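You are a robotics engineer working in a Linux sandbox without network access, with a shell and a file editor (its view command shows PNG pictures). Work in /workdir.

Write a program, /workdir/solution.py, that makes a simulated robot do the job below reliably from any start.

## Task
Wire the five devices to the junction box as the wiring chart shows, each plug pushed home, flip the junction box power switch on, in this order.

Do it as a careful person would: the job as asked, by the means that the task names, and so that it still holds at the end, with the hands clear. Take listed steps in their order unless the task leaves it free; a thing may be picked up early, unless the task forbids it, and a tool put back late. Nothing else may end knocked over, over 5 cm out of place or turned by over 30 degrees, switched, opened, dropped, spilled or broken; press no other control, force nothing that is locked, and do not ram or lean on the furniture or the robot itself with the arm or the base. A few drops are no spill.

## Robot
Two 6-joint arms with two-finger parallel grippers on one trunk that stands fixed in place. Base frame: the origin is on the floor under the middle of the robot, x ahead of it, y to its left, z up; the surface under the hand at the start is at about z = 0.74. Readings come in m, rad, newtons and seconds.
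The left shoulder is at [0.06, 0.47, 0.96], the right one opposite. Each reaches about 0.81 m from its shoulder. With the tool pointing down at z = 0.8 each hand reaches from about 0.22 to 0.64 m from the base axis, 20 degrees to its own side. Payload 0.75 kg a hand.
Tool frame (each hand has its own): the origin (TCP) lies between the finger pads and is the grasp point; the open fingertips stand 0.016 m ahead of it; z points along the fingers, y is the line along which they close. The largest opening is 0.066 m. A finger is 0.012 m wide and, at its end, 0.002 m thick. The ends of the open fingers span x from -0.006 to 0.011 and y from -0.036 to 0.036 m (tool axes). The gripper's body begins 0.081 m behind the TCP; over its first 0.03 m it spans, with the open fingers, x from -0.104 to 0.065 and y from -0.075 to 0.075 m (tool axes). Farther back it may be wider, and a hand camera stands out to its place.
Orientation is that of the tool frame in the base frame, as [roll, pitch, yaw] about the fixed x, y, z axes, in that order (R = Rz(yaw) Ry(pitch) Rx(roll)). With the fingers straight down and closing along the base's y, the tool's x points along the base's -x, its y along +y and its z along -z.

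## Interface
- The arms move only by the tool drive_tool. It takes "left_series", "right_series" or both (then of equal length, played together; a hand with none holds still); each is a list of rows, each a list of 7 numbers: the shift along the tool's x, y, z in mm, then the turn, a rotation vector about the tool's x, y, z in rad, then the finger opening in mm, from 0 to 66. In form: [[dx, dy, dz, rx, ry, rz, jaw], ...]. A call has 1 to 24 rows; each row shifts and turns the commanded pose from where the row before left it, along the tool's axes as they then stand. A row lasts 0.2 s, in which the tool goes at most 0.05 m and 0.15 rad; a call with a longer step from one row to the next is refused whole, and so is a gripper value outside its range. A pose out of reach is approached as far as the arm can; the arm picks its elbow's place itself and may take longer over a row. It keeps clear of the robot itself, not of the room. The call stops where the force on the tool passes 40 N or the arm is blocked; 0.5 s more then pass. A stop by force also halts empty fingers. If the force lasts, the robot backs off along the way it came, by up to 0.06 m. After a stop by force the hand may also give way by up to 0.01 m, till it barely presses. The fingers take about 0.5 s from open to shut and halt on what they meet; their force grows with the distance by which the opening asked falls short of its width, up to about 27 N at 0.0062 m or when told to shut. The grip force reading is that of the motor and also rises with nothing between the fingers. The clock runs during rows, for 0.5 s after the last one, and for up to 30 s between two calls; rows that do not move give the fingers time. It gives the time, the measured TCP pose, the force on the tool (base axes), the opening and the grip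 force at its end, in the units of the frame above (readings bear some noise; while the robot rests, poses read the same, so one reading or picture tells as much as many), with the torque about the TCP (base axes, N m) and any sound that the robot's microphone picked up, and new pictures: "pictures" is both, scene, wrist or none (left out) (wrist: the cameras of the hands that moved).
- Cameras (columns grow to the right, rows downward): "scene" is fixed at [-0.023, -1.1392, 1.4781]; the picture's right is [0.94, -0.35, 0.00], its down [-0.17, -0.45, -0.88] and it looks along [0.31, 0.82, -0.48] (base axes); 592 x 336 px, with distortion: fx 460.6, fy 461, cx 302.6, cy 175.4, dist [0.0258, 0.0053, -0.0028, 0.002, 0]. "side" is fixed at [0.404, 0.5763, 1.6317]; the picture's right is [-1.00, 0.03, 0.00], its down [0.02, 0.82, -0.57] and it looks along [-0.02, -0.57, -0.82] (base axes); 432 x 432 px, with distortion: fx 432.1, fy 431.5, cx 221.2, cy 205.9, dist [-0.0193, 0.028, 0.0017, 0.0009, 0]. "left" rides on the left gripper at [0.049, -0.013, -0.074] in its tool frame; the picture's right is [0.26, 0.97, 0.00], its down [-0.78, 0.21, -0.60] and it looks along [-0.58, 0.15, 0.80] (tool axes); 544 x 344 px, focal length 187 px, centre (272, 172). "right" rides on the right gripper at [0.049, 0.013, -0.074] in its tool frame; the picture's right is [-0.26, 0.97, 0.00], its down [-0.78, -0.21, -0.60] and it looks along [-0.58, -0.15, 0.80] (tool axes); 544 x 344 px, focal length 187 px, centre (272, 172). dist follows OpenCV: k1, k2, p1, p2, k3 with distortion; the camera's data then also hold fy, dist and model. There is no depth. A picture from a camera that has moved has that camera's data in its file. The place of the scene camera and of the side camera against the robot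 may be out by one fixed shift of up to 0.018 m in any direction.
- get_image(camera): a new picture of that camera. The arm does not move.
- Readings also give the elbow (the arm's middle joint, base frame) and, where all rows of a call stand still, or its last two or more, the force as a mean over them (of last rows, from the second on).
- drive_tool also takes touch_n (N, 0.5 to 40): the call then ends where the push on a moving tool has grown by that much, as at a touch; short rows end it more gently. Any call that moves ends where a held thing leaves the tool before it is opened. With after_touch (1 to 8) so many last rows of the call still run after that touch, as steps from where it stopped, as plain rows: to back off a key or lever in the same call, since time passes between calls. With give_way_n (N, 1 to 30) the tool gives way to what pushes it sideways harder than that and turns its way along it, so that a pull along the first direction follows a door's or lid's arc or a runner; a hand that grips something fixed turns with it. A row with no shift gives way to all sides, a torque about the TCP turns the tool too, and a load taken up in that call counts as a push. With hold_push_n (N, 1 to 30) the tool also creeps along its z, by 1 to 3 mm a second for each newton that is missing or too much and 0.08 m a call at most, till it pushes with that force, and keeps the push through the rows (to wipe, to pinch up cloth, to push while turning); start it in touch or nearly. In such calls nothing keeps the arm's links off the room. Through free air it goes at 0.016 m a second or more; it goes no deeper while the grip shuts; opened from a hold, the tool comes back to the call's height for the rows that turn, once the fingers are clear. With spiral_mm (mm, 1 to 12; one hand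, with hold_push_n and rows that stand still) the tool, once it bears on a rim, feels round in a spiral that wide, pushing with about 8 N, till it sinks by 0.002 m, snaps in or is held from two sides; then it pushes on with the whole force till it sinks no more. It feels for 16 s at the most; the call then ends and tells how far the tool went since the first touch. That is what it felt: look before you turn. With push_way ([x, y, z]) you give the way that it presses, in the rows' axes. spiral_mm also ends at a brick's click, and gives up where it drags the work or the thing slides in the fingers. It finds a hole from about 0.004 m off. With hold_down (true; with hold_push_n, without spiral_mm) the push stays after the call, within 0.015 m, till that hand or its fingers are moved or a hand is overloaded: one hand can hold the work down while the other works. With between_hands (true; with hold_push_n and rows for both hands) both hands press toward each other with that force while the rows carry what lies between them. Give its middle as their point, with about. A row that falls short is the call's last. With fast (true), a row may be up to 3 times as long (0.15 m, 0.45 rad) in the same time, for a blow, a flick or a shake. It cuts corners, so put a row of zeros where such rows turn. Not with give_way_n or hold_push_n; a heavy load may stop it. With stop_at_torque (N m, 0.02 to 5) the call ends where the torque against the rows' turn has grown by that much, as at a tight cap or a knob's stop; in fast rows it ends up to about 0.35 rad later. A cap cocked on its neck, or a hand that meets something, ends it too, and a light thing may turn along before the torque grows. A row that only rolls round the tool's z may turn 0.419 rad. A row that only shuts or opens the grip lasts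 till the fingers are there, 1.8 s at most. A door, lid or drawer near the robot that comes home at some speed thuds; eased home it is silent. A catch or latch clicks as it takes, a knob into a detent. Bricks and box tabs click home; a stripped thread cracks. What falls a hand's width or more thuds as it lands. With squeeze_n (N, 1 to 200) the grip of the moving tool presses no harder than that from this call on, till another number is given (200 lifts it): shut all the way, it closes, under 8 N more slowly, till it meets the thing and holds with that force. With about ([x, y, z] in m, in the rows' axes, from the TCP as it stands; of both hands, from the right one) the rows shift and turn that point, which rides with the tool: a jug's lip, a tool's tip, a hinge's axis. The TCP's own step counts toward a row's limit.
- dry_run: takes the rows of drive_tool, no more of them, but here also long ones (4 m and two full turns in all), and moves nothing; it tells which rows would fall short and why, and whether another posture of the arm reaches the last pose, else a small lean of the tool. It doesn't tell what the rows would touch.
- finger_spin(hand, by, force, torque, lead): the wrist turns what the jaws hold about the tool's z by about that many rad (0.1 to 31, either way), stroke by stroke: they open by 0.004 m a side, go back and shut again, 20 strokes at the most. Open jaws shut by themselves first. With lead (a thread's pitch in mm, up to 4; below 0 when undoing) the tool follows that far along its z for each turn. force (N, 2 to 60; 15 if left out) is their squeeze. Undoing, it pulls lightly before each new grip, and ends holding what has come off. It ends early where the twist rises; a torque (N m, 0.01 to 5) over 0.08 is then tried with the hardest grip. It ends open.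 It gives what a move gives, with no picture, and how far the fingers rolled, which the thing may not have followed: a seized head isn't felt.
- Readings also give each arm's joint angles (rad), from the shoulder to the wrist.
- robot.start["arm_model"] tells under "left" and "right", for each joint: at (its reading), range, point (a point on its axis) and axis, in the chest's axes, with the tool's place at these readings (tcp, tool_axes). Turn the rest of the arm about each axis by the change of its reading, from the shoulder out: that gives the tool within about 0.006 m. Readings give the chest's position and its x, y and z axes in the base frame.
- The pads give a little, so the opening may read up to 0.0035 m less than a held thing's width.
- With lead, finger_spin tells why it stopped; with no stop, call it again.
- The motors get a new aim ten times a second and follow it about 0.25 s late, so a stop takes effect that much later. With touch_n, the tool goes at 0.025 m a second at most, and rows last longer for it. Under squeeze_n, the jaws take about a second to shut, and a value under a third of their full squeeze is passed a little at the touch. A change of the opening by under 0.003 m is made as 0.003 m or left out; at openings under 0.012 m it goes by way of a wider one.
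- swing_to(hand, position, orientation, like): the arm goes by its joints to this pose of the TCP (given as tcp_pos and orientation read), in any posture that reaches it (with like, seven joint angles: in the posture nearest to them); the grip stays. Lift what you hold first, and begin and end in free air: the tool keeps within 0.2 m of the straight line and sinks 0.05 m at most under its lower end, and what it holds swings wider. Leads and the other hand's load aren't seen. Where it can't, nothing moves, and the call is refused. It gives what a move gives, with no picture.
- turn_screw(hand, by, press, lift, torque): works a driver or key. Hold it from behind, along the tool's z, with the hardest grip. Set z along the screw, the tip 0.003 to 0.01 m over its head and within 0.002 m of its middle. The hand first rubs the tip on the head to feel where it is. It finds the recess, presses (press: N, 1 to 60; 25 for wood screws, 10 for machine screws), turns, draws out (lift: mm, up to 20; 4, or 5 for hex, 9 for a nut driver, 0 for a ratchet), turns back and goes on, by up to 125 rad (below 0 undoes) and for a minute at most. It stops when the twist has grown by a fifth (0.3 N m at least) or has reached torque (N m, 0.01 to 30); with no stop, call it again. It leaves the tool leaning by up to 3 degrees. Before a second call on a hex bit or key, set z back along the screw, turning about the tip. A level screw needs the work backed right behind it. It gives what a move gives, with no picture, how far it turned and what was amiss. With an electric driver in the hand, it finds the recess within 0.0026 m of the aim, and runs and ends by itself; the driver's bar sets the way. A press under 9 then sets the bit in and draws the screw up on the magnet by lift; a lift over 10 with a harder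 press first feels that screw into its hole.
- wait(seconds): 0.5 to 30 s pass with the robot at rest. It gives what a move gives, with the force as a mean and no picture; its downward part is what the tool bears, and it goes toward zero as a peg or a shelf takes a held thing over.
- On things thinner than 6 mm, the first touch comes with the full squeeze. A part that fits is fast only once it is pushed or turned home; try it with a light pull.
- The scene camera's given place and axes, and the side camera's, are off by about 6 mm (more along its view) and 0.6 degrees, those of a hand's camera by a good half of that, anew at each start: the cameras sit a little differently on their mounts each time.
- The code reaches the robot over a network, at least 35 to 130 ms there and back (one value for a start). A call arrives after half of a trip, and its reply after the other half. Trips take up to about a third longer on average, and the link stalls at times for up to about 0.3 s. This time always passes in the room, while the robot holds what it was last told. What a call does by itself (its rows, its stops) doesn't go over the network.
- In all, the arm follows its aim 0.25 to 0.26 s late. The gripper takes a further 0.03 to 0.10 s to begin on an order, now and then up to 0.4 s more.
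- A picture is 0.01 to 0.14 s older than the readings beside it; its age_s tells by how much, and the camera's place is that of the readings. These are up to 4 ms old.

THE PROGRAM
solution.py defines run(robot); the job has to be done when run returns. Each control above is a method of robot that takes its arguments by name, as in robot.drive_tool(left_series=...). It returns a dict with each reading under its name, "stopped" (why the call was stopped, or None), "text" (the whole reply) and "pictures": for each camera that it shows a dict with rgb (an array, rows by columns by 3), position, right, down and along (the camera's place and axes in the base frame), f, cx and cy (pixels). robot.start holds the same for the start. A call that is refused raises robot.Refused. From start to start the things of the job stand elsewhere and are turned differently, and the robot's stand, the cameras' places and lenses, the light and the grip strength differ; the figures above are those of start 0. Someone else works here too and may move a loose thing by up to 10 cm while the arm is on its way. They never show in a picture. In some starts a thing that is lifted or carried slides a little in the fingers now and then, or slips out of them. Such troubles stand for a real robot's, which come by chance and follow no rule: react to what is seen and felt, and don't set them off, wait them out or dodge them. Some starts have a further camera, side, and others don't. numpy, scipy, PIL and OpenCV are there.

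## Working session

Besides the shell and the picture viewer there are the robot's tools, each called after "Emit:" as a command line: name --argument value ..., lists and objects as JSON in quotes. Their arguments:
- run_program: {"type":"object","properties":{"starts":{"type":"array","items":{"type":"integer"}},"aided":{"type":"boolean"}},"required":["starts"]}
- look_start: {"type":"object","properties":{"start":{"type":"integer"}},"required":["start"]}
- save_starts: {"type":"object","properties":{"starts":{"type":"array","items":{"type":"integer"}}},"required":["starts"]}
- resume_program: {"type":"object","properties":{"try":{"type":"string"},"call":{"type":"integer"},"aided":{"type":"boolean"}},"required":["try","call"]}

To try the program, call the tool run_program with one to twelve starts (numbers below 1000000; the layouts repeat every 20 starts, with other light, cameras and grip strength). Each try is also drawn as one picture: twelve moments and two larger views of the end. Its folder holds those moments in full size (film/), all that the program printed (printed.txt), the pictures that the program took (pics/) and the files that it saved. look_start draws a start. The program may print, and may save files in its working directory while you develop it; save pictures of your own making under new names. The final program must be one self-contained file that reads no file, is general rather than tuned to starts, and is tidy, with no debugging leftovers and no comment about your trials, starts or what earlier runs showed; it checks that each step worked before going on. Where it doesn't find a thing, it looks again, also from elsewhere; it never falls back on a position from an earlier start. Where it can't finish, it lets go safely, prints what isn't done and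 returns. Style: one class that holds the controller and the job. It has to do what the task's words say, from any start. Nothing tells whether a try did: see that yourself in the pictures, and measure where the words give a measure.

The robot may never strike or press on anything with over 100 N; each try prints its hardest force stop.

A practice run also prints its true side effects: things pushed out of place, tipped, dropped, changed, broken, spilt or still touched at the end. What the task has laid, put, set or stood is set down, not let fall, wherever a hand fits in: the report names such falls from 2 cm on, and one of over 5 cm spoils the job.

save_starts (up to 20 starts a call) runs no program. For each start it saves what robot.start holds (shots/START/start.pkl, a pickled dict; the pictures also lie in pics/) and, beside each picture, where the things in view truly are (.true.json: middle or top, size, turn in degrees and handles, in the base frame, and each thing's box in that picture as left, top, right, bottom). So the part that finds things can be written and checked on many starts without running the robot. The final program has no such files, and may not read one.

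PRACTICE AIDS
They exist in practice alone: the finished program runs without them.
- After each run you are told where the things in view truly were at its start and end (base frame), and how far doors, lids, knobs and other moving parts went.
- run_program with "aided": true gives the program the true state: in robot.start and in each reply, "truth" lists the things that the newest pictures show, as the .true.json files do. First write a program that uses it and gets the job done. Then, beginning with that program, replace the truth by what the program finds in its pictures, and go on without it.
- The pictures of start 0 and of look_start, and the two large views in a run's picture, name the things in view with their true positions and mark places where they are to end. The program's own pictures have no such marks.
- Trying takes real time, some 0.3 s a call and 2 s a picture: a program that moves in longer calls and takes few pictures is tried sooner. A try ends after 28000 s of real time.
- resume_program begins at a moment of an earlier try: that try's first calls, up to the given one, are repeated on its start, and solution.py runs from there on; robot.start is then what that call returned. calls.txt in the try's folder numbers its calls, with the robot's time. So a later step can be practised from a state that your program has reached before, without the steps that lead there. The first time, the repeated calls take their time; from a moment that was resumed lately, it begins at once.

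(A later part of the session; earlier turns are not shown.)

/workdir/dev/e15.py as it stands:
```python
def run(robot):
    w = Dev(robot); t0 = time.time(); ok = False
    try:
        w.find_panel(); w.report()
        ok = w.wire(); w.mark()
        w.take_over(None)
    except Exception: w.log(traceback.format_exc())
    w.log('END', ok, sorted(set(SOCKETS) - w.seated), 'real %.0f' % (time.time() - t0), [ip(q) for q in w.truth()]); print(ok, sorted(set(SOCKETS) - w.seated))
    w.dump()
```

```bash
cd /workdir && wc -l src/*.py dev/hooks.py dev/e15.py && cat src/a_geom.py src/d_ctrl.py
```

```text
  121 src/a_geom.py
  207 src/b_panel.py
  169 src/c_plugs.py
   75 src/c_wires.py
   48 src/c_zhand.py
  240 src/d_ctrl.py
   46 src/e_setup.py
  113 src/f_survey.py
  200 src/g_job.py
   73 dev/hooks.py
    9 dev/e15.py
 1301 total
import itertools
from types import SimpleNamespace as Thing

import cv2
import numpy as np
from scipy.spatial.transform import Rotation

HANDS = ("left", "right")
JOINTS = [0, 1, 3, 4, 5, 6]
X, Y, Z = np.eye(3)

# The panel's frame (mm): the origin is on the bench under socket X3, x points into the sockets, z up.
SOCKET_Z = 46.0
SOCKETS = {
    "light barrier": (205.4, "yellow", (15, 45, 130)),
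    "gripper valve": (138.3, "black", (70, 40, 15)),
    "X1": (72.0, "yellow", (20, 26, 32)),
    "X2": (36.0, "yellow", (20, 26, 32)),
    "X3": (0.0, "yellow", (20, 26, 32)),
    "X4": (-36.0, "black", (20, 26, 32)),
    "X5": (-72.0, "black", (20, 26, 32)),
    "cylinder switch": (-138.3, "yellow", (20, 26, 32)),
    "pressure switch": (-205.4, "yellow", (10, 75, 115)),
    "signal lamp": (-270.5, "black", (130, 135, 135)),
}
CHART = {"X1": "cylinder switch", "X2": "light barrier", "X3": "pressure switch",
         "X4": "signal lamp", "X5": "gripper valve"}
PARTNER = {**CHART, **{device: port for port, device in CHART.items()}}
HOLE_RADIUS = {"yellow": 4.2, "black": 5.7}
BOX_TOP = 76.2


# ---------------------------------------------------------------- geometry

def unit(v):
    return v / np.maximum(np.linalg.norm(v, axis=-1, keepdims=True), 1e-12)


def rotation(vector):
    return cv2.Rodrigues(np.asarray(vector, float))[0]


def rotation_vector(matrix):
    return Rotation.from_matrix(matrix).as_rotvec()


def attitude(yaw=0.0, pitch=0.0, roll=0.0):
    """Tool axes: fingers down, leaned ahead by pitch, rolled about the heading, turned by yaw (degrees)."""
    return Rotation.from_euler("yxz", [-pitch, roll, yaw], degrees=True).as_matrix() @ np.diag([-1.0, 1.0, -1.0])


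def forward(arm, q):
    """Tool place and axes, and a point and the direction of each joint's axis (base frame)."""
    turn, shift, points, axes = np.eye(3), np.zeros(3), [], []
    for point, axis, angle in zip(arm.points, arm.axes, q - arm.at):
        points.append(turn @ point + shift)
        axes.append(turn @ axis)
        turn = turn @ rotation(axis * angle)
        shift = points[-1] - turn @ point
    return turn @ arm.tcp + shift, turn @ arm.tool, np.array(points), np.array(axes)


def jacobian(place, points, axes):
    return np.vstack([np.cross(axes, place - points).T, axes.T])


def inverse(arm, place, axes, q):
    """Joint angles near q that put the tool at this pose (base frame), or None."""
    q = np.array(q, float)
    for _ in range(40):
        p, r, points, directions = forward(arm, q)
        error = np.r_[(place - p) / 300, rotation_vector(axes @ r.T)]
        if np.abs(error).max() < 2e-6:
            return q
        j = jacobian(p, points, directions) / np.array([300, 300, 300, 1, 1, 1])[:, None]
        step = np.linalg.solve(j.T @ j + 1e-6 * np.eye(6), j.T @ error)
        q += step * min(1.0, 0.4 / np.abs(step).max())
        q[2] = max(q[2], 0.02)
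    return None


def project(view, points):
    q = (np.asarray(points, float) - view.place) @ view.axes
    return q[..., :2] / np.maximum(q[..., 2:], 1e-3) * view.f + view.centre


def rays(view, pixels):
    q = (np.asarray(pixels, float) - view.centre) / view.f
    return unit(np.concatenate([q, np.ones_like(q[..., :1])], -1) @ view.axes.T)


def on_level(view, pixels, height):
    r = rays(view, pixels)
    return view.place + r * (height - view.place[2]) / r[..., 2:]


def pixel_gradient(view, points):
    """How the pixels of these points change with the points' coordinates."""
    q = (points - view.place) @ view.axes
    g = np.zeros(q.shape[:-1] + (2, 3))
    g[..., 0, 0] = g[..., 1, 1] = view.f / q[..., 2]
    g[..., 2] = -view.f * q[..., :2] / q[..., 2:] ** 2
    return g @ view.axes.T


def sample(image, pixels, border=0.0):
    flat = np.asarray(pixels, np.float32)
    flat = flat.reshape(-1, flat.shape[-2], 2)
    out = cv2.remap(image, flat, None, cv2.INTER_LINEAR, borderValue=(border,) * 4)
    return out.reshape(np.shape(pixels)[:-1] + image.shape[2:])


def peak(score):
    """The best value of a score map and its place (column, row) to a fraction of a cell."""
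    row, column = np.unravel_index(np.argmax(score), score.shape)
    place = np.array([column, row], float)
    for k, line, i in ((0, score[row], column), (1, score[:, column], row)):
        if 0 < i < len(line) - 1:
            place[k] += 0.5 * (line[i - 1] - line[i + 1]) / min(line[i - 1] - 2 * line[i] + line[i + 1], -1e-9)
    return float(score[row, column]), place


# ---------------------------------------------------------------- the robot

# How far a joint's aim must lead it (rad): against its sag, and through its friction, which grows with its load.
SAG_PER_LOAD = np.array([0.0, 0.018, 0.019, 0.085, 0.080, 0.0])
PLAY = np.array([0.0039, 0.0004, 0.0080, 0.0021, 0.0014, 0.0053])
PLAY_PER_LOAD = np.array([0.0, 0.0112, 0.0, 0.0, 0.0, 0.0])
STIFFNESS = np.array([82.0, 250.0, 250.0, 52.0, 130.0, 20.0])  # N m a rad
OFFSET_SPREAD = np.radians([2.0, 1.0, 1.0, 3.0, 3.0, 3.0])
LONGEST_REACH = 592.0
TRAVEL_HEIGHT = 135.0
CARRY_HEIGHT = 66.0
BENCH_CELLS = np.array([(x, y, 7.0) for x in range(-280, 121, 10) for y in range(-520, 521, 10)
                        if x < -15 or not -335 < y < 275])


class Wiring:
    """Wires the devices to the junction box and switches it on. Lengths are in mm, in the panel's frame."""

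    def __init__(self, robot):
        self.robot = robot
        self.marks = landmarks()
        self.sightings, self.posts, self.views, self.leads = [], [], [], []
        self.seated, self.snapped, self.setbacks = set(), False, 0
        self.origin, self.heading = np.array([0.0, 0.0, 740.0]), 0.0
        self.arms = [self.build_arm(hand) for hand in HANDS]
        self.take_readings(robot.start)
        for arm in self.arms:
            arm.aim, arm.rest = forward(arm, arm.q)[:2], arm.q.copy()

    def build_arm(self, hand):
        start = self.robot.start
        model = start["arm_model"][hand]
        chest = 1000 * np.array(start["chest position"])
        picture = start["pictures"][hand]
        tool = Rotation.from_euler("xyz", start[hand + "_orientation"]).as_matrix()
        return Thing(
            hand=hand, side=1 if hand == "left" else -1, jaw=66.0,
            at=np.array(model["at"])[JOINTS], limits=np.array(model["range"])[JOINTS],
            points=1000 * np.array(model["point"])[JOINTS] + chest, axes=unit(np.array(model["axis"])[JOINTS]),
            tcp=1000 * np.array(model["tcp"]) + chest,
            tool=Rotation.from_matrix(np.array(model["tool_axes"]).T).as_matrix(),
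            offsets=np.zeros(6), trim=np.zeros(3), lens_shift=np.zeros(6), q=None,
            mount=(1000 * tool.T @ (picture["position"] - np.array(start[hand + "_tcp_pos"])),
                   tool.T @ Rotation.from_matrix(np.c_[picture["right"], picture["down"], picture["along"]]).as_matrix()))

    # ------------------------------------------------------------ readings and frames

    def take_readings(self, reply):
        self.reply = reply
        self.snapped |= "snap" in reply["text"].partition("heard:")[2]
        for arm in self.arms:
            q = np.array(reply[arm.hand + "_joint angles"])[JOINTS]
            place = 1000 * np.array(reply[arm.hand + "_tcp_pos"])
            finer = inverse(arm, place, Rotation.from_euler("xyz", reply[arm.hand + "_orientation"]).as_matrix(), q)
            arm.q = finer if finer is not None and np.abs(finer - q).max() < 0.004 else q
            arm.gap = 1000 * reply[arm.hand + "_finger_gap"]
            arm.force = np.array(reply[arm.hand + "_wrist_force"])

    def to_panel(self, place, axes):
        back = rotation(-self.heading * Z)
        return back @ (place - self.origin), back @ axes

    def to_base(self, place, axes):
        turn = rotation(self.heading * Z)
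        return turn @ place + self.origin, turn @ axes

    def pose(self, arm, q=None):
        return self.to_panel(*forward(arm, (arm.q if q is None else q) + arm.offsets)[:2])

    def joints_for(self, arm, place, axes, near=None):
        """The joint readings at which the tool truly has this pose, or None if it is out of reach."""
        place, axes = self.to_base(np.asarray(place, float), axes)
        wrist = place - np.linalg.norm(arm.tcp - arm.points[4]) * axes[:, 2]
        if np.linalg.norm(wrist - arm.points[1]) > LONGEST_REACH:
            return None
        q = inverse(arm, place, axes, (arm.q if near is None else near) + arm.offsets)
        if q is None:
            return None
        q -= arm.offsets
        return q if q[4] > 0.15 and np.all((q > arm.limits[:, 0] + 0.05) & (q < arm.limits[:, 1] - 0.05)) else None

    def look(self, arm):
        picture = self.robot.get_image(camera=arm.hand)["pictures"][arm.hand]
        view = Thing(arm=arm, q=arm.q.copy(), gap=arm.gap, rgb=picture["rgb"], tone=tone(picture["rgb"]), f=picture["f"],
                     centre=np.array([picture["cx"], picture["cy"]]) - 0.5, picture=picture)
        return self.place_view(view)

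    def place_view(self, view):
        place, axes = self.pose(view.arm, view.q)
        mount = self.in_hand(view)
        view.place, view.axes = place + axes @ mount.place, axes @ mount.axes
        return view

    @staticmethod
    def in_hand(view):
        """The view with the camera's pose in the tool frame."""
        place, axes = view.arm.mount
        shift = view.arm.lens_shift
        return Thing(**{**vars(view), "place": place + shift[:3], "axes": rotation(shift[3:]) @ axes})

    def hidden(self, view, margin=4):
        return finger_mask(self.in_hand(view), view.gap, margin)

    # ------------------------------------------------------------ calibration

    def calibrate_mount(self, views):
        """Finds how the camera sits on the hand from the outline of the open fingers."""
        view = self.in_hand(views[0])
        view.tone = np.median([v.tone for v in views], axis=0)
        share = fit_mount(view, view.gap)
        if share > 0.6:
            view.arm.mount, view.arm.lens_shift = (view.place, view.axes), np.zeros(6)
        return share > 0.6

    def sight_marks(self, view, reach, least=0.7):
        hidden = self.hidden(view)
        found = [(mark.middle, match_decal(view, mark, reach, hidden)) for mark in self.marks]
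        found = [(point, match[1]) for point, match in found if match and match[0] > least]
        return np.array([f[0] for f in found]).reshape(-1, 3), np.array([f[1] for f in found]).reshape(-1, 2)

    def calibrate(self, tolerance=1.0):
        """Fits the joints' zero offsets, the cameras' mounts and the panel's place to the landmarks seen."""
        lens = [0.7, 0.7, 0.7, 0.005, 0.005, 0.005]
        prior = 1 / np.r_[OFFSET_SPREAD, lens, OFFSET_SPREAD, lens, 500, 500, 4, 0.02] ** 2
        for scale in (8, 4, 2, 1, 1):
            state = np.concatenate([np.r_[a.offsets, a.lens_shift] for a in self.arms] + [self.origin, [self.heading]])
            normal, pull = np.diag(prior), -prior * (state - np.r_[np.zeros(24), state[24:26], 740, 0])
            for view, points, pixels in self.sightings:
                self.place_view(view)
                _, tool, joint_points, joint_axes = forward(view.arm, view.q + view.arm.offsets)
                joint_points, joint_axes = (np.array(v) for v in zip(*map(self.to_panel, joint_points, joint_axes)))
                tool, back = rotation(-self.heading * Z) @ tool, rotation(-self.heading * Z)
                motion = np.zeros((len(points), 28, 3))
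                k = 12 * self.arms.index(view.arm)
                motion[:, k:k + 6] = -np.cross(joint_axes, points[:, None] - joint_points)
                motion[:, k + 6:k + 9] = -tool.T
                motion[:, k + 9:k + 12] = -np.cross(tool.T, (points - view.place)[:, None])
                motion[:, 24:27] = back.T
                motion[:, 27] = np.cross(Z, points)
                j = np.einsum("nij,nkj->nik", pixel_gradient(view, points), motion).reshape(-1, 28)
                error = pixels - project(view, points)
                weight = np.repeat(1 / (1 + (error ** 2).sum(1) / (scale * tolerance) ** 2), 2)
                normal += j.T @ (j * weight[:, None])
                pull += j.T @ (weight * error.ravel())
            state += np.linalg.solve(normal, pull)
            for arm, values in zip(self.arms, state[:24].reshape(2, 12)):
                arm.offsets, arm.lens_shift = values[:6], values[6:]
            self.origin, self.heading = state[24:27], state[27]
        for view, _, _ in self.sightings:
            self.place_view(view)

    def acquire(self, view):
        """Finds the panel in a view whose pose may be out by some degrees; gives the landmarks seen and the origin."""
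        raw = Thing(**vars(view))
        raw.place, raw.axes = self.to_base(view.place, view.axes)
        score, guess, origin = find_box_top(raw, self.hidden(view))
        guess.place = guess.place - origin
        for reach in (6, 4, 3):
            points, pixels = self.sight_marks(guess, reach, 0.65)
            if score < 0.5 or len(points) < 5:
                return None
            resect(guess, points, pixels, reach / 3)
        good = np.linalg.norm(project(guess, points) - pixels, axis=1) < 1.5
        return (points[good], pixels[good], origin) if good.sum() >= 6 else None

    # ------------------------------------------------------------ motion

    def rows_to(self, arm, place, axes):
        """Rows that take the arm's aim straight to this pose (base frame)."""
        start, now = arm.aim
        turn = rotation_vector(now.T @ axes)
        count = max(1, int(np.ceil(max(np.linalg.norm(place - start) / 49, np.linalg.norm(turn) / 0.148))))
        rows = []
        for _ in range(count):
            rows.append([float(v) for v in (*(now.T @ (place - start) / count), *(turn / count), arm.jaw)])
            now = now @ rotation(turn / count)
        arm.aim = place, axes
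        return rows

    def rows_for_joints(self, arm, q, before, push=None):
        """Rows to the aim that brings the joints from before to q and has the tool exert push (N) there."""
        place, tool, points, axes = forward(arm, q)
        load = np.zeros(6)
        for point, mass, count in ((points[2], 0.5, 2), (points[4], 1.0, 3), (points[4] + 100 * tool[:, 2], 1.0, 6)):
            load[:count] += mass * (np.cross(point - points[:count], -Z) * axes[:count]).sum(1) / 1000
        lead = np.clip((q - before) / 0.0008, -1, 1) * (PLAY + PLAY_PER_LOAD * np.abs(load)) - SAG_PER_LOAD * load
        if push is not None:
            lead += jacobian(place, points, axes)[:3].T @ push / 1000 / STIFFNESS
        place, tool = forward(arm, q + lead)[:2]
        return self.rows_to(arm, place + arm.trim, tool)

    def play(self, arm, rows, **options):
        """Runs the rows; False if the robot stopped them."""
        for k in range(0, len(rows), 24):
            self.take_readings(self.robot.drive_tool(**{arm.hand + "_series": rows[k:k + 24]}, **options))
            if self.reply["stopped"]:
                arm.aim = forward(arm, arm.q)[:2]
                return False
        return True

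    def path(self, arm, poses, step):
        """Joint readings along straight lines through these poses, or None if one is out of reach."""
        (start, now), joints = self.pose(arm), [arm.q]
        for place, axes in poses:
            place, turn = np.asarray(place, float), rotation_vector(axes @ now.T)
            count = max(1, int(np.ceil(max(np.linalg.norm(place - start) / step, np.linalg.norm(turn) / (step / 300)))))
            for share in np.arange(1, count + 1) / count:
                joints.append(self.joints_for(arm, start + share * (place - start), rotation(share * turn) @ now, joints[-1]))
                if joints[-1] is None:
                    return None
            start, now = place, axes
        return joints

    def move(self, arm, *poses, step=35.0, within=None, tries=5, push=None):
        """Goes through these poses; with within, corrects the last one till the tool is that near."""
        for attempt in range(tries if within else 1):
            joints = self.path(arm, poses, step)
            if joints is None:
                return False
            rows = [row for before, q in zip(joints, joints[1:]) for row in self.rows_for_joints(arm, q, before, push)]
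            if not self.play(arm, rows + [[0.0] * 6 + [arm.jaw]] * bool(within)):
                return False
            miss = poses[-1][0] - self.pose(arm)[0]
            if not within or np.linalg.norm(miss) < within:
                break
            arm.trim = np.clip(arm.trim + 0.6 * miss, -4, 4)
            poses = poses[-1:]
        return True

    def swing(self, arm, place, axes):
        """Goes to this pose by the joints, after which the arm's aim is known exactly."""
        arm.aim = self.to_base(place, axes)
        self.take_readings(self.robot.swing_to(hand=arm.hand, position=(arm.aim[0] / 1000).tolist(),
                                               orientation=Rotation.from_matrix(arm.aim[1]).as_euler("xyz").tolist()))

    def grip(self, arm, opening):
        arm.jaw = float(opening)
        self.play(arm, [[0.0] * 6 + [arm.jaw]] * 2)
```

```bash
cd /workdir && cat src/e_setup.py src/f_survey.py src/g_job.py
```

```text
    # ------------------------------------------------------------ finding the panel

    def rest_pose(self, arm):
        return self.to_panel(np.array([270.0, 440.0 * arm.side, 1010.0]), attitude(0, 10))

    def reachable(self, arm, place, yaw, pitch):
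        """A pose near this one that the arm reaches, rolled toward its shoulder if need be."""
        for back, roll in itertools.product(range(0, 300, 25), (0, 12, 24)):
            pose = np.array(place, float) + back * arm.side * Y, attitude(yaw, pitch, -roll * arm.side)
            if self.joints_for(arm, *pose) is not None:
                return pose
        return self.rest_pose(arm)

    def find_panel(self):
        """Finds the panel and calibrates both arms on it."""
        for arm in self.arms:
            self.swing(arm, *self.rest_pose(arm))
        for arm in self.arms:
            views = [self.look(arm)]
            for x, y, z, pitch in ((430, 90, 950, 20), (400, 0, 940, 25), (430, 170, 930, 20), (380, -60, 980, 10)):
                self.move(arm, self.reachable(arm, self.to_panel(np.array([x, y * arm.side + 40, z]), Z)[0], 0, pitch))
                views.append(self.look(arm))
                self.calibrate_mount(views)
                found = self.acquire(self.place_view(views[-1]))
                if found:
                    break
            else:
                return False
            if not self.sightings:
                self.origin = found[2]
            self.sightings.append((views[-1], *found[:2]))
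            self.calibrate(3)
            self.calibrate()
            for x, y, z, yaw, pitch in ((-45, 40, 150, 12, 22), (-45, -20, 95, 0, 35), (-45, 70, 85, -15, 35),
                                        (-45, 190, 85, 0, 30), (-45, 200, 150, -25, 20), (-60, 200, 250, 15, 0)):
                self.move(arm, self.reachable(arm, (x, y * arm.side, z), yaw * arm.side, pitch))
                views.append(self.look(arm))
                self.sightings.append((views[-1], *self.sight_marks(views[-1], 9)))
                self.calibrate()
            self.calibrate_mount(views)
            self.calibrate()
            self.move(arm, self.rest_pose(arm))
        self.sightings = [(view, *self.sight_marks(view, 3)) for view, _, _ in self.sightings]
        self.calibrate()
        return True

    # ------------------------------------------------------------ looking over the bench

    def take_over(self, arm):
        """Sends the other arm out of the way."""
        for other in self.arms:
            if other is not arm and np.linalg.norm(self.pose(other)[0] - self.rest_pose(other)[0]) > 30:
                self.travel(other, *self.rest_pose(other))

    def travel(self, arm, place, axes):
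        """Takes an empty hand to this pose, above everything on the bench."""
        arm.trim = np.zeros(3)
        here, now = self.pose(arm)
        height = max(TRAVEL_HEIGHT, min(here[2], place[2]))
        up, over = ([(np.r_[p[:2], height], r)] * bool(p[2] < height - 5) for p, r in ((here, now), (place, axes)))
        for way in (up + over, up + [self.rest_pose(arm)] + over):
            if self.path(arm, way + [(place, axes)], 35.0):
                return self.move(arm, *way, (place, axes))
        self.move(arm, (here + 60 * Z, now))
        self.swing(arm, *self.rest_pose(arm))
        return self.move(arm, *over, (place, axes))

    def lookouts(self):
        """Poses that look down on the bench, each with the cells that it shows well."""
        found = []
        for arm in self.arms:
            view = self.in_hand(next(v for v, _, _ in self.sightings if v.arm is arm))
            blind = finger_mask(view, 66.0, 14)
            blind[:14] = blind[-14:] = blind[:, :14] = blind[:, -14:] = 1
            for x, y, z, pitch in itertools.product((-190, -130, -70, -10), range(-480, 481, 60), (170, 230), (-25, -12, 0)):
                place, axes = np.array([x, y, z], float), attitude(0, pitch) @ rotation(np.radians(15) * arm.side * Z)
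                if self.joints_for(arm, place, axes) is not None:
                    there = Thing(**{**vars(view), "place": place + axes @ view.place, "axes": axes @ view.axes})
                    steep = unit(there.place - BENCH_CELLS)[:, 2] > 0.72
                    shown = steep & (sample(blind, project(there, BENCH_CELLS), 1.0) < 0.5)
                    found.append(Thing(arm=arm, pose=(place, axes), shown=shown))
        return found

    def survey(self, wanted, share=0.97, shun=()):
        """Takes as few pictures as show the wanted cells of the bench, from other posts than those to shun."""
        self.posts = self.posts or self.lookouts()
        posts = [post for post in self.posts
                 if all(np.linalg.norm(post.pose[0] - view.post.pose[0]) > 70 or post.arm is not view.arm for view in shun)]
        left = wanted & np.any([post.shown for post in posts], axis=0)
        chosen, enough = [], (1 - share) * left.sum()
        while left.sum() > enough:
            chosen.append(max(posts, key=lambda post: (post.shown & left).sum()))
            left &= ~chosen[-1].shown
        views = []
        for arm in sorted(self.arms, key=lambda a: a.side * self.to_base(*self.pose(a))[0][1]):
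            for post in sorted((p for p in chosen if p.arm is arm), key=lambda p: arm.side * p.pose[0][1] * (-1 if views else 1)):
                self.take_over(arm)
                arm.jaw = 66.0
                self.travel(arm, *post.pose)
                views.append(self.look_at_bench(arm))
                views[-1].post = post
        return views

    def look_at_bench(self, arm):
        """A view with its colour maps, in which the fingers and the seated plugs are blanked out."""
        view = self.look(arm)
        view.maps = colour_maps(view, self.hidden(view))
        for name in self.seated:
            paint_out(view, seated_plug(name), (0, 0, 0, 0))
        view.soft = cv2.GaussianBlur(view.maps, (0, 0), 0.6)
        return view

    def find_leads(self):
        """The leads that still have a loose plug; None where the plugs seen don't match the empty sockets."""
        wanted = np.ones(len(BENCH_CELLS), bool)
        if self.leads:
            known = np.concatenate([np.linspace(lead.plugs[0].pose[:2], lead.plugs[1].pose[:2], 9) for lead in self.leads]
                                   + [lead.path[:, :2] for lead in self.leads if lead.path is not None])
            wanted = np.linalg.norm(BENCH_CELLS[:, None, :2] - known, axis=-1).min(1) < 75
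        views = []
        for attempt in range(3):
            views += self.survey(wanted | (attempt > 0), shun=views)
            plugs = sorted(find_plugs(views), key=lambda plug: -plug.score)
            found = {kind: [plug for plug in plugs if plug.kind == kind] for kind in KINDS}
            if any(plug.score > 0.72 for kind in KINDS for plug in found[kind][self.empty_sockets(kind):]):
                self.check_seats()
            if all(len(found[kind]) >= self.empty_sockets(kind) for kind in KINDS):
                self.views, self.leads = views, []
                for kind in KINDS:
                    begun = [seated_plug(name) for name in self.seated
                             if SOCKETS[name][1] == kind and PARTNER[name] not in self.seated]
                    self.leads += pair_up(views, begun + found[kind][:self.empty_sockets(kind)])
                return self.leads
        return None

    def empty_sockets(self, kind):
        return sum(name not in self.seated for name in SOCKETS if SOCKETS[name][1] == kind)

    def check_seats(self):
        """Looks at the seated plugs; those that aren't there any more are struck off. Gives those that stand out."""
        unseen, proud = set(self.seated), []
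        for arm, y in itertools.product(self.arms, (170, 36, -36, -140, -240, 100, -200)):
            pose = self.reachable(arm, (-45, y, 125), 0, 25)
            if abs(pose[0][1] - y) > 80 or not any(abs(SOCKETS[name][0] - pose[0][1]) < 110 for name in unseen):
                continue
            self.take_over(arm)
            arm.jaw = 66.0
            self.travel(arm, *pose)
            view = self.look(arm)
            for name in sorted(unseen):
                seen = seat_gap(view, name, self.hidden(view))
                if seen:
                    unseen.remove(name)
                    if seen[0] < 0.5:
                        self.seated.remove(name)
                    elif seen[1] > 3:
                        proud.append(name)
        return proud

    # ------------------------------------------------------------ planning

    def next_step(self):
        """The plug to take next and its socket: a lead that is begun is finished, and the topmost goes first."""
        for lead in self.leads:
            if lead.plugs[0].socket:
                return lead.plugs[1], PARTNER[lead.plugs[0].socket]
        steps = []
        for kind in KINDS:
            leads = sorted((lead for lead in self.leads if lead.kind == kind), key=lambda l: sum(p.pose[1] for p in l.plugs))
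            pairs = sorted((sorted(pair, key=lambda name: SOCKETS[name][0]) for pair in CHART.items()
                            if SOCKETS[pair[0]][1] == kind and pair[0] not in self.seated),
                           key=lambda pair: sum(SOCKETS[name][0] for name in pair))
            for lead, (right_socket, left_socket) in zip(leads, pairs):
                right, left = sorted(lead.plugs, key=lambda plug: plug.pose[1])
                spread_left, spread_right = SOCKETS[left_socket][0] - right.pose[1], left.pose[1] - SOCKETS[right_socket][0]
                covered = sum(lies_on(self.views, other, lead) > 0 for other in self.leads)
                steps.append((1000 * covered + abs(left.pose[1] + right.pose[1]) / 2,
                              (left, left_socket) if spread_left > spread_right else (right, right_socket)))
        return min(steps, key=lambda step: step[0])[1]

    def reaches(self, arm, *poses):
        return all(self.joints_for(arm, *pose, near=arm.rest) is not None for pose in poses)

    def can_take(self, arm, plug, hold):
        place, axes = tool_at(hold, plug.pose)
        points = hand_points(2 * RADII[plug.kind][2] + 8) @ axes.T + place
        return (min(clearance(points + height * Z, self.seated) for height in range(0, 60, 8)) > 1.5
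                and self.reaches(arm, (place, axes), raised((place, axes), TRAVEL_HEIGHT - place[2])))

    def roll_for(self, arm, hold, name):
        """The least roll with which the arm reaches this socket, or None."""
        y = SOCKETS[name][0]
        for roll in -arm.side * np.array([0, 7, 14, 21]):
            if self.reaches(arm, tool_at(hold, (HOME + 8, y, SOCKET_Z, 0, 0), roll), tool_at(hold, (-35, y, CARRY_HEIGHT + 5, 0, 0), roll)):
                return roll
        return None

    def direct_way(self, plug, name):
        """The arm, pitch and roll with which one hand takes this plug and puts it in, or None."""
        ways = []
        for arm, pitch in itertools.product(self.arms, (20, 27, 34, 15)):
            hold = hold_for(plug.kind, pitch)
            roll = self.roll_for(arm, hold, name)
            if roll is not None and self.can_take(arm, plug, hold):
                across = -arm.side * (SOCKETS[name][0] + plug.pose[1] + 2 * self.origin[1])
                ways.append((abs(roll) + abs(pitch - 20) + across / 100, (arm, pitch, roll)))
        return min(ways, key=lambda way: way[0])[1] if ways else None

    def free_spot(self, arm, plug, hold, name):
        """Where this arm can lay the plug down so that it can be taken to its socket from there, or None."""
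        spots = np.array(list(itertools.product(range(-200, -65, 15), range(-400, 401, 15), [RADII[plug.kind][1]],
                                                np.radians([0, -30, 30, -60, 60]), [0])))
        about = np.array(list(itertools.product(range(-30, 31, 6), range(-24, 25, 4), [0])))
        points = spots[:, None, :3] + about @ np.array([plug_axes(spot).T for spot in spots])
        clutter = 1 - colours_at(self.views, points)[..., 0].mean(1)
        cost = (600 * clutter + 0.3 * np.linalg.norm(spots[:, :2] - plug.pose[:2], axis=1)
                + 0.1 * np.abs(spots[:, 1] - SOCKETS[name][0]) + 25 * np.abs(spots[:, 3]))
        if PARTNER[name] in self.seated:
            tails = spots[:, :2] - 50 * direction(spots[:, 3])[:, :2]
            cost[np.linalg.norm(tails - (HOME - 50, SOCKETS[PARTNER[name]][0]), axis=1) > 0.75 * CABLE_LENGTH] = np.inf
        for spot in spots[np.argsort(cost)[:np.isfinite(cost).sum()]]:
            there = Thing(kind=plug.kind, pose=spot)
            if self.can_take(arm, there, hold) and all(
                    self.direct_way(Thing(kind=plug.kind, pose=spot + shift), name)
                    for shift in ((0, 15, 0, 0.3, 0), (0, -15, 0, -0.3, 0))):
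                return spot
        return None

    # ------------------------------------------------------------ handling plugs

    def take(self, arm, plug, pitch):
        """Picks the plug up; gives the hold on it, or None if it wasn't there or wasn't gripped."""
        hold, width = hold_for(plug.kind, pitch), 2 * RADII[plug.kind][2]
        self.take_over(arm)
        arm.jaw = 0.0
        if not self.travel(arm, *raised(tool_at(hold, plug.pose), 95)):
            return None
        views = [self.look_at_bench(arm)]
        found = [p for p in find_plugs(views, 0.6) if p.kind == plug.kind and np.linalg.norm(p.pose[:2] - plug.pose[:2]) < 12]
        plug = fit_plug(views + self.views, plug.kind, found[0].pose if found else plug.pose, (2, 2, 2, 0.06, 0.05))
        if plug_fit(views[0], plug.kind, plug.pose[None])[0] < 0.58 or not self.can_take(arm, plug, hold):
            return None
        if not self.move(arm, raised(tool_at(hold, plug.pose), 60), raised(tool_at(hold, plug.pose), 26), step=15):
            return None
        self.grip(arm, width + (8, 5, 12)[self.setbacks % 3])
        views.append(self.look_at_bench(arm))
        plug = fit_plug(views, plug.kind, plug.pose, (1.5, 1.5, 1, 0.04, 0.03))
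        if plug_fit(views[1], plug.kind, plug.pose[None])[0] < 0.5:
            return None
        if plug.pose[2] < RADII[plug.kind][1] + 3:
            plug.pose[2], plug.pose[4] = RADII[plug.kind][1], 0.0
        grasp = tool_at(hold, plug.pose)
        if not (self.move(arm, raised(grasp, 16), step=8, within=1.2, tries=2) and self.move(arm, raised(grasp, -2.5), step=6)):
            return None
        self.grip(arm, 0)
        if not self.holds(arm, plug.kind):
            self.let_go(arm, plug.kind)
            return None
        place, axes = self.pose(arm)
        offset = plug_axes(plug.pose).T @ (place - plug.pose[:3])
        return np.array([offset[0], 0, max(hold[0][2], offset[2] - 2)]), hold[1]

    @staticmethod
    def holds(arm, kind):
        return -2.3 < arm.gap - 2 * RADII[kind][2] < 0.8

    def let_go(self, arm, kind):
        """Eases off, opens the fingers and draws them up."""
        self.move(arm, self.pose(arm))
        self.grip(arm, max(arm.gap, 2 * RADII[kind][2]) + 7)
        place, axes = self.pose(arm)
        self.move(arm, (place + 50 * Z - 8 * axes[:, 2], axes), step=15)

    def carry(self, arm, hold, goal, roll=0.0):
        """Lifts the held plug over the cables and brings it above the goal, keeping away from the panel."""
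        arm.trim = np.zeros(3)
        place, axes = self.pose(arm)
        lifted = np.r_[place[:2], CARRY_HEIGHT + hold[0][2]]
        over, final = tool_at(hold, (*goal[:2], CARRY_HEIGHT, *goal[3:]), roll)
        way = [(lifted, axes), (np.minimum(lifted, (-70, np.inf, np.inf)), axes), (np.minimum(over, (-85, np.inf, np.inf)), final)]
        if abs(over[1] - lifted[1]) < 25:
            way = way[:1]
        return self.move(arm, *way, (over, final), step=18)

    def lay_down(self, arm, kind, hold, spot):
        if self.carry(arm, hold, spot):
            self.move(arm, raised(tool_at(hold, spot), 12), step=12)
            self.move(arm, tool_at(hold, spot), step=5)
        self.let_go(arm, kind)

    def push_in(self, arm, hold, name, roll, offset):
        """Pushes the held plug at the socket, ever harder while it gives; True once it has snapped home."""
        def at(depth):
            return tool_at(hold, (TOUCH + depth, SOCKETS[name][0] + offset[0], SOCKET_Z + offset[1], 0, 0), roll)

        self.snapped, depths = False, []
        arm.trim = np.zeros(3)
        if not self.move(arm, at(-5), step=6, within=0.9, tries=4):
            return False
        for force in range(0, 36, 5):
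            free = self.move(arm, at(depths[-1] + 2 if depths else 1), step=5, push=force * X)
            depths.append(self.pose(arm)[0][0] - at(0)[0][0])
            if self.snapped or not free or depths[-1] > 15 or (force >= 15 and depths[-1] < min(depths[-3] + 0.9, 6)):
                break
        self.depths = depths
        return self.snapped

    def connect(self, plug, name):
        """One try at bringing this plug into this socket, or to where that can be done."""
        way = self.direct_way(plug, name)
        if way is None:
            return self.shift(plug, name)
        arm, pitch, roll = way
        hold = self.take(arm, plug, pitch)
        if hold is None:
            return False
        before = (TOUCH - 14, SOCKETS[name][0], SOCKET_Z, 0, 0)
        if self.carry(arm, hold, before, roll) and self.move(arm, tool_at(hold, before, roll), step=10):
            for offset in ((0, 0), (0, 2.5), (0, -2.5), (2.5, 0), (-2.5, 0), (0, 5), (0, -5)):
                if not self.holds(arm, plug.kind):
                    break
                if self.push_in(arm, hold, name, roll, offset):
                    self.seated.add(name)
                    self.let_go(arm, plug.kind)
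                    return True
            self.move(arm, tool_at(hold, before, roll), step=8)
        spot = self.free_spot(arm, plug, hold, name) if arm.gap > 3 else None
        if spot is None:
            self.let_go(arm, plug.kind)
        else:
            self.lay_down(arm, plug.kind, hold, spot)
        return False

    def shift(self, plug, name):
        """Lays the plug where a hand that reaches its socket can take it."""
        for pitch, arm in itertools.product((20, 30, 10, 0, 42, -12), self.arms):
            hold = hold_for(plug.kind, pitch)
            spot = self.free_spot(arm, plug, hold, name) if self.can_take(arm, plug, hold) else None
            if spot is not None:
                hold = self.take(arm, plug, pitch)
                if hold is not None:
                    self.lay_down(arm, plug.kind, hold, spot)
                return hold is not None
        return False

    def wire(self):
        """Plugs the leads in; True when all plugs are seen to be home."""
        for _ in range(24):
            if len(self.seated) == len(SOCKETS):
                self.check_seats()
                if len(self.seated) == len(SOCKETS):
                    return True
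            if not self.find_leads():
                return False
            self.setbacks = 0 if self.connect(*self.next_step()) else self.setbacks + 1
            if self.setbacks > 3:
                return False
        return False
```

```bash
cd /workdir && cat dev/hooks.py dev/e15.py dev/mk.sh dev/lib.py dev/util.py; cat src/c_zhand.py
```

```text
import pickle, time, sys, traceback
np.set_printoptions(precision=1, suppress=True, linewidth=170, floatmode='maxprec')
def ip(pose): return '(%.0f,%.0f,%.0f h%.0f r%.0f)' % (*pose[:3], (np.degrees(pose[3]) + 180) % 360 - 180, np.degrees(pose[4]))
class Dev(Wiring):
    def __init__(self, robot):
        self.all = []; self.trace = []; self.O = None; self.calls = 0; self.marks_ = {}; self.logf = None
        super().__init__(robot)
    def log(self, *a):
        with open('log.txt', 'a') as f: print('%5.0f #%d' % (self.reply['t'], self.calls), *a, file=f)
    def look(self, arm, *a, **k):
        v = super().look(arm, *a, **k); self.calls += 1; self.all.append(v); v.t = self.reply['t']; v.n = len(self.all) - 1; v.seated = set(self.seated); v.tag = sys._getframe(1).f_code.co_name
        if v.tag == 'look_at_bench': v.tag = sys._getframe(2).f_code.co_name
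        return v
    def take_readings(self, reply):
        super().take_readings(reply); self.calls += reply is not self.robot.start
        self.trace.append(dict(t=reply['t'], n=self.calls, text=reply['text'], q=[a.q.copy() for a in self.arms], F=[a.force for a in self.arms], gap=[a.gap for a in self.arms]))
        heard = reply['text'].partition('heard:')[2].split('\n')[0]
        if reply.get('stopped') or (heard and 'snap' not in heard): self.log('   !!', sys._getframe(3).f_code.co_name, (reply.get('stopped') or '')[:130], heard)
    def dump(self, name='state.pkl'):
        arms = self.arms
        V = [Thing(**{k: x for k, x in vars(v).items() if k not in ('tone', 'picture', 'maps', 'soft', 'post')}) for v in self.all]
        pickle.dump(dict(views=V, arms=arms, origin=self.origin, heading=self.heading, trace=self.trace, sight=[(v.n, a, b) for v, a, b in self.sightings], marks=self.marks_), open(name, 'wb'))
    def mark(self):
        self.marks_[self.calls] = dict(seated=set(self.seated), aims=[a.aim for a in self.arms], jaws=[a.jaw for a in self.arms], n=len(self.all))
    def restore(self, name):
        S = pickle.load(open(name, 'rb')); self.arms = S['arms']; self.origin = S['origin']; self.heading = S['heading']
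        for v in S['views']: v.tone = tone(v.rgb)
        self.all = list(S['views']); self.sightings = [(S['views'][n], a, b) for n, a, b in S['sight']]
        return S
    def report(self):
        e = np.concatenate([np.linalg.norm(project(v, a) - b, axis=1) for v, a, b in self.sightings if len(a)])
        self.log('calibrated', np.percentile(e, [50, 90, 99]).round(2).tolist(), self.origin)
    def truth(self, cam='scene'):
        if 'truth' not in self.robot.start: return []
        d = self.robot.get_image(camera=cam); self.calls += 1; T = d['truth']; T = T['things'] if isinstance(T, dict) else T
        sw = [t for t in T if 'switch' in t['name']]
        if sw: self.O = 1000 * np.array(sw[0]['pivot']) - [46, -40, 79]
        return [np.r_[1000 * np.array(t['centre']) - self.O, np.radians(t['yaw'] + 90), np.radians(t['tilt'] - 90)] for t in T if 'plug' in t['name']] if self.O is not None else []
    def held(self, arm, tag):
        T = self.truth(); p, R = self.pose(arm)
        if T:
            q = min(T, key=lambda q: np.linalg.norm(q[:3] - p)); self.log('   ', tag, ip(q), 'in hand', R.T @ (q[:3] - p), 'gap %.1f' % arm.gap)
    def find_leads(self):
        self.mark(); n = len(self.all); L = super().find_leads()
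        self.log('survey', len(self.all) - n, 'views', L and ['%s %s %s %.2f' % (l.kind[0], l.plugs[0].socket or ip(l.plugs[0].pose), ip(l.plugs[1].pose), l.fit) for l in L], 'min %.2f' % min([p.score for l in L or [] for p in l.plugs] + [1]))
        return L
    def connect(self, plug, name):
        self.log('CONNECT', name, ip(plug.pose)); ok = super().connect(plug, name)
        if not ok: self.log('   FAILED', name)
        return ok
    def take(self, arm, plug, pitch, *a):
        h = super().take(arm, plug, pitch, *a); self.log('    take', arm.hand, pitch, None if h is None else h[0], 'tcp', self.pose(arm)[0], 'gap %.1f' % arm.gap, 'F', arm.force)
        if h is not None: self.held(arm, 'taken')
        return h
    def lay_down(self, arm, kind, hold, spot):
        self.log('    LAY', ip(spot)); return super().lay_down(arm, kind, hold, spot)
    def push_in(self, arm, hold, name, roll, offset):
        if offset == (0, 0): self.held(arm, 'before'); self.look(arm).hold = hold
        self.depths = []; ok = super().push_in(arm, hold, name, roll, offset)
        self.log('    push roll', roll, offset, np.array(self.depths), 'F', arm.force, 'SNAP' * ok); return ok
    def check_seats(self):
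        s = set(self.seated); n = len(self.all); r = super().check_seats(); self.log('seats', len(self.all) - n, 'views; lost', s - self.seated, 'proud', r); return r
    def say(self, arm, tag=''):
        p, R = self.pose(arm)
        extra = [l for l in self.reply['text'].split('\n') if not l.startswith(('left', 'right', 'chest', 't:'))]
        self.log(tag, p, Rotation.from_matrix(R @ np.diag([-1., 1, -1])).as_euler('yxz', degrees=True), 'F', arm.force, 'gap', arm.gap, self.reply['stopped'], extra)
def resume(robot, run, call, name='state.pkl'):
    w = Dev.__new__(Dev); w.robot = robot; w.marks = landmarks(); w.trace = []; w.snapped = False; w.posts = []; w.views = []; w.leads = []; w.setbacks = 0; w.O = None; w.marks_ = {}; w.calls = call
    m = w.restore('/workdir/runs/%s/%s' % (run, name))['marks'][call]; w.seated = m['seated']; w.all = w.all[:m['n']]
    for a, aim, jaw in zip(w.arms, m['aims'], m['jaws']): a.aim, a.jaw, a.trim = aim, jaw, np.zeros(3)
    w.take_readings(robot.start)
    return w
def run(robot):
    w = Dev(robot); t0 = time.time(); ok = False
    try:
        w.find_panel(); w.report()
        ok = w.wire(); w.mark()
        w.take_over(None)
    except Exception: w.log(traceback.format_exc())
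    w.log('END', ok, sorted(set(SOCKETS) - w.seated), 'real %.0f' % (time.time() - t0), [ip(q) for q in w.truth()]); print(ok, sorted(set(SOCKETS) - w.seated))
    w.dump()
#!/bin/bash
cd /workdir; cat src/*.py dev/hooks.py dev/$1.py > solution.py; python3 -m py_compile solution.py
from util import *
import glob
exec(''.join(open(f).read() for f in sorted(glob.glob('/workdir/src/*.py')))+open('/workdir/dev/hooks.py').read())
def reload(run,name='state.pkl'):
    r=Thing(start=load(int(run.split('start')[1])%20)); w=Dev(r); w.S=w.restore(f'/workdir/runs/{run}/{name}'); return w
def layout(s):
    T=json.load(open(f'/workdir/shots/{s}/pics/000_scene.true.json'))
    import os
    best=None
    for cam in ('side','scene','left','right'):
        f=f'/workdir/shots/{s}/pics/000_{cam}.true.json'
        if os.path.exists(f):
            T=json.load(open(f)); T=T['things'] if isinstance(T,dict) else T
            if best is None or len(T)>len(best): best=T
    return best
def survey_run(s):
    run=('016' if s<30 else '017')+'_start%d'%s
    w=reload(run); n,T=pickle.load(open(f'/workdir/runs/{run}/truth.pkl','rb'))
    T=layout(s%20); sw=[t for t in T if 'switch' in t['name']][0]; O=1000*np.array(sw['pivot'])-[46,-40,79]
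    P=[(t['name'][0],1000*np.array(t['centre'])-O,(t['yaw']+90+180)%360-180) for t in T if 'plug' in t['name']]
    return w,w.all[n:],P
import pickle, json, numpy as np, cv2
from PIL import Image
def load(s):
    return pickle.load(open(f'/workdir/shots/{s}/start.pkl','rb'))
def save(name, img, scale=1):
    if scale!=1: img=cv2.resize(img,None,fx=scale,fy=scale,interpolation=cv2.INTER_CUBIC)
    Image.fromarray(img).save('/workdir/v/'+name+'.png')
def tile(imgs, cols):
    h=max(i.shape[0] for i in imgs); w=max(i.shape[1] for i in imgs)
    rows=(len(imgs)+cols-1)//cols
    out=np.zeros((rows*h,cols*w,3),np.uint8)
    for k,i in enumerate(imgs):
        if i.ndim==2: i=np.dstack([i]*3)
        out[(k//cols)*h:(k//cols)*h+i.shape[0],(k%cols)*w:(k%cols)*w+i.shape[1]]=i
    return out
def runpics(run):
    log=pickle.load(open(f'/workdir/runs/{run}/log.pkl','rb'))
    out=[]
    for tag,d in log:
        for c,p in d.get('pictures',{}).items():
            p=dict(p); p['cam']=c; p['tag']=tag; p['truth']=d.get('truth'); out.append(p)
    return out
def up(img,s=2): return cv2.resize(img,None,fx=s,fy=s,interpolation=cv2.INTER_CUBIC)
def flip(img): return np.ascontiguousarray(img[::-1,::-1])
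def gamma(img,g=0.6): return (255*(img/255.)**g).astype(np.uint8)


# ---------------------------------------------------------------- room for the hand

# The panel's parts and the chart, as opposite corners.
FIXTURES = np.array([[(-5, -324, -50), (135, 265, 7)], [(-6, -305, 0), (0, 240, 29)], [(0, -295, 0), (134, 226, 120)],
                     [(140, -250, 0), (300, 250, 280)]], float)
HAND_BLOCKS = [((-38, -78, -100), (25, 78, -74)), ((40, -36, -95), (65, 36, -70)), ((-105, -26, -138), (-38, 26, -97))]


def hand_points(gap):
    """Points all over the hand (tool frame)."""
    shares = np.linspace(0, 1, 7)[:, None]
    points = [a + shares * (b - a) for side, part in itertools.product((1, -1), FINGER_PARTS)
              for a, b in itertools.combinations(finger_corners(part, side, gap), 2)]
    points += [np.array(list(itertools.product(*np.linspace(low, high, 6).T))) for low, high in HAND_BLOCKS]
    return np.concatenate(points)


def clearance(points, seated):
    """How near the points come to the panel and to the plugs in these sockets."""
    beyond = np.maximum(FIXTURES[:, None, 0] - points, points - FIXTURES[:, None, 1])
    nearest = np.linalg.norm(np.maximum(beyond, 0), axis=-1).min()
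    for name in seated:
        axis = np.clip(points, (HOME - 20, SOCKETS[name][0], SOCKET_Z), (0, SOCKETS[name][0], SOCKET_Z))
        nearest = min(nearest, np.linalg.norm(points - axis, axis=1).min() - RADII[SOCKETS[name][1]][2])
    return nearest


def plug_axes(pose):
    return rotation(pose[3] * Z) @ rotation(-pose[4] * Y)


def hold_for(kind, pitch):
    """The tool's place and axes in the frame of a plug that it has taken off the bench at this pitch."""
    lean = np.radians(pitch)
    reach = 16 * np.cos(lean) + max(8.3 * np.sin(lean), -2.3 * np.sin(lean)) + 0.5
    return np.array([-1 - 16 * np.sin(lean), 0, reach - RADII[kind][1]]), attitude(0, pitch)


def tool_at(hold, pose, roll=0.0):
    """The tool's pose when the held plug has this pose and is rolled about its axis (degrees)."""
    axes = plug_axes(pose) @ rotation(np.radians(roll) * X)
    return np.asarray(pose[:3], float) + axes @ hold[0], axes @ hold[1]


def raised(pose, height):
    return pose[0] + height * Z, pose[1]
```

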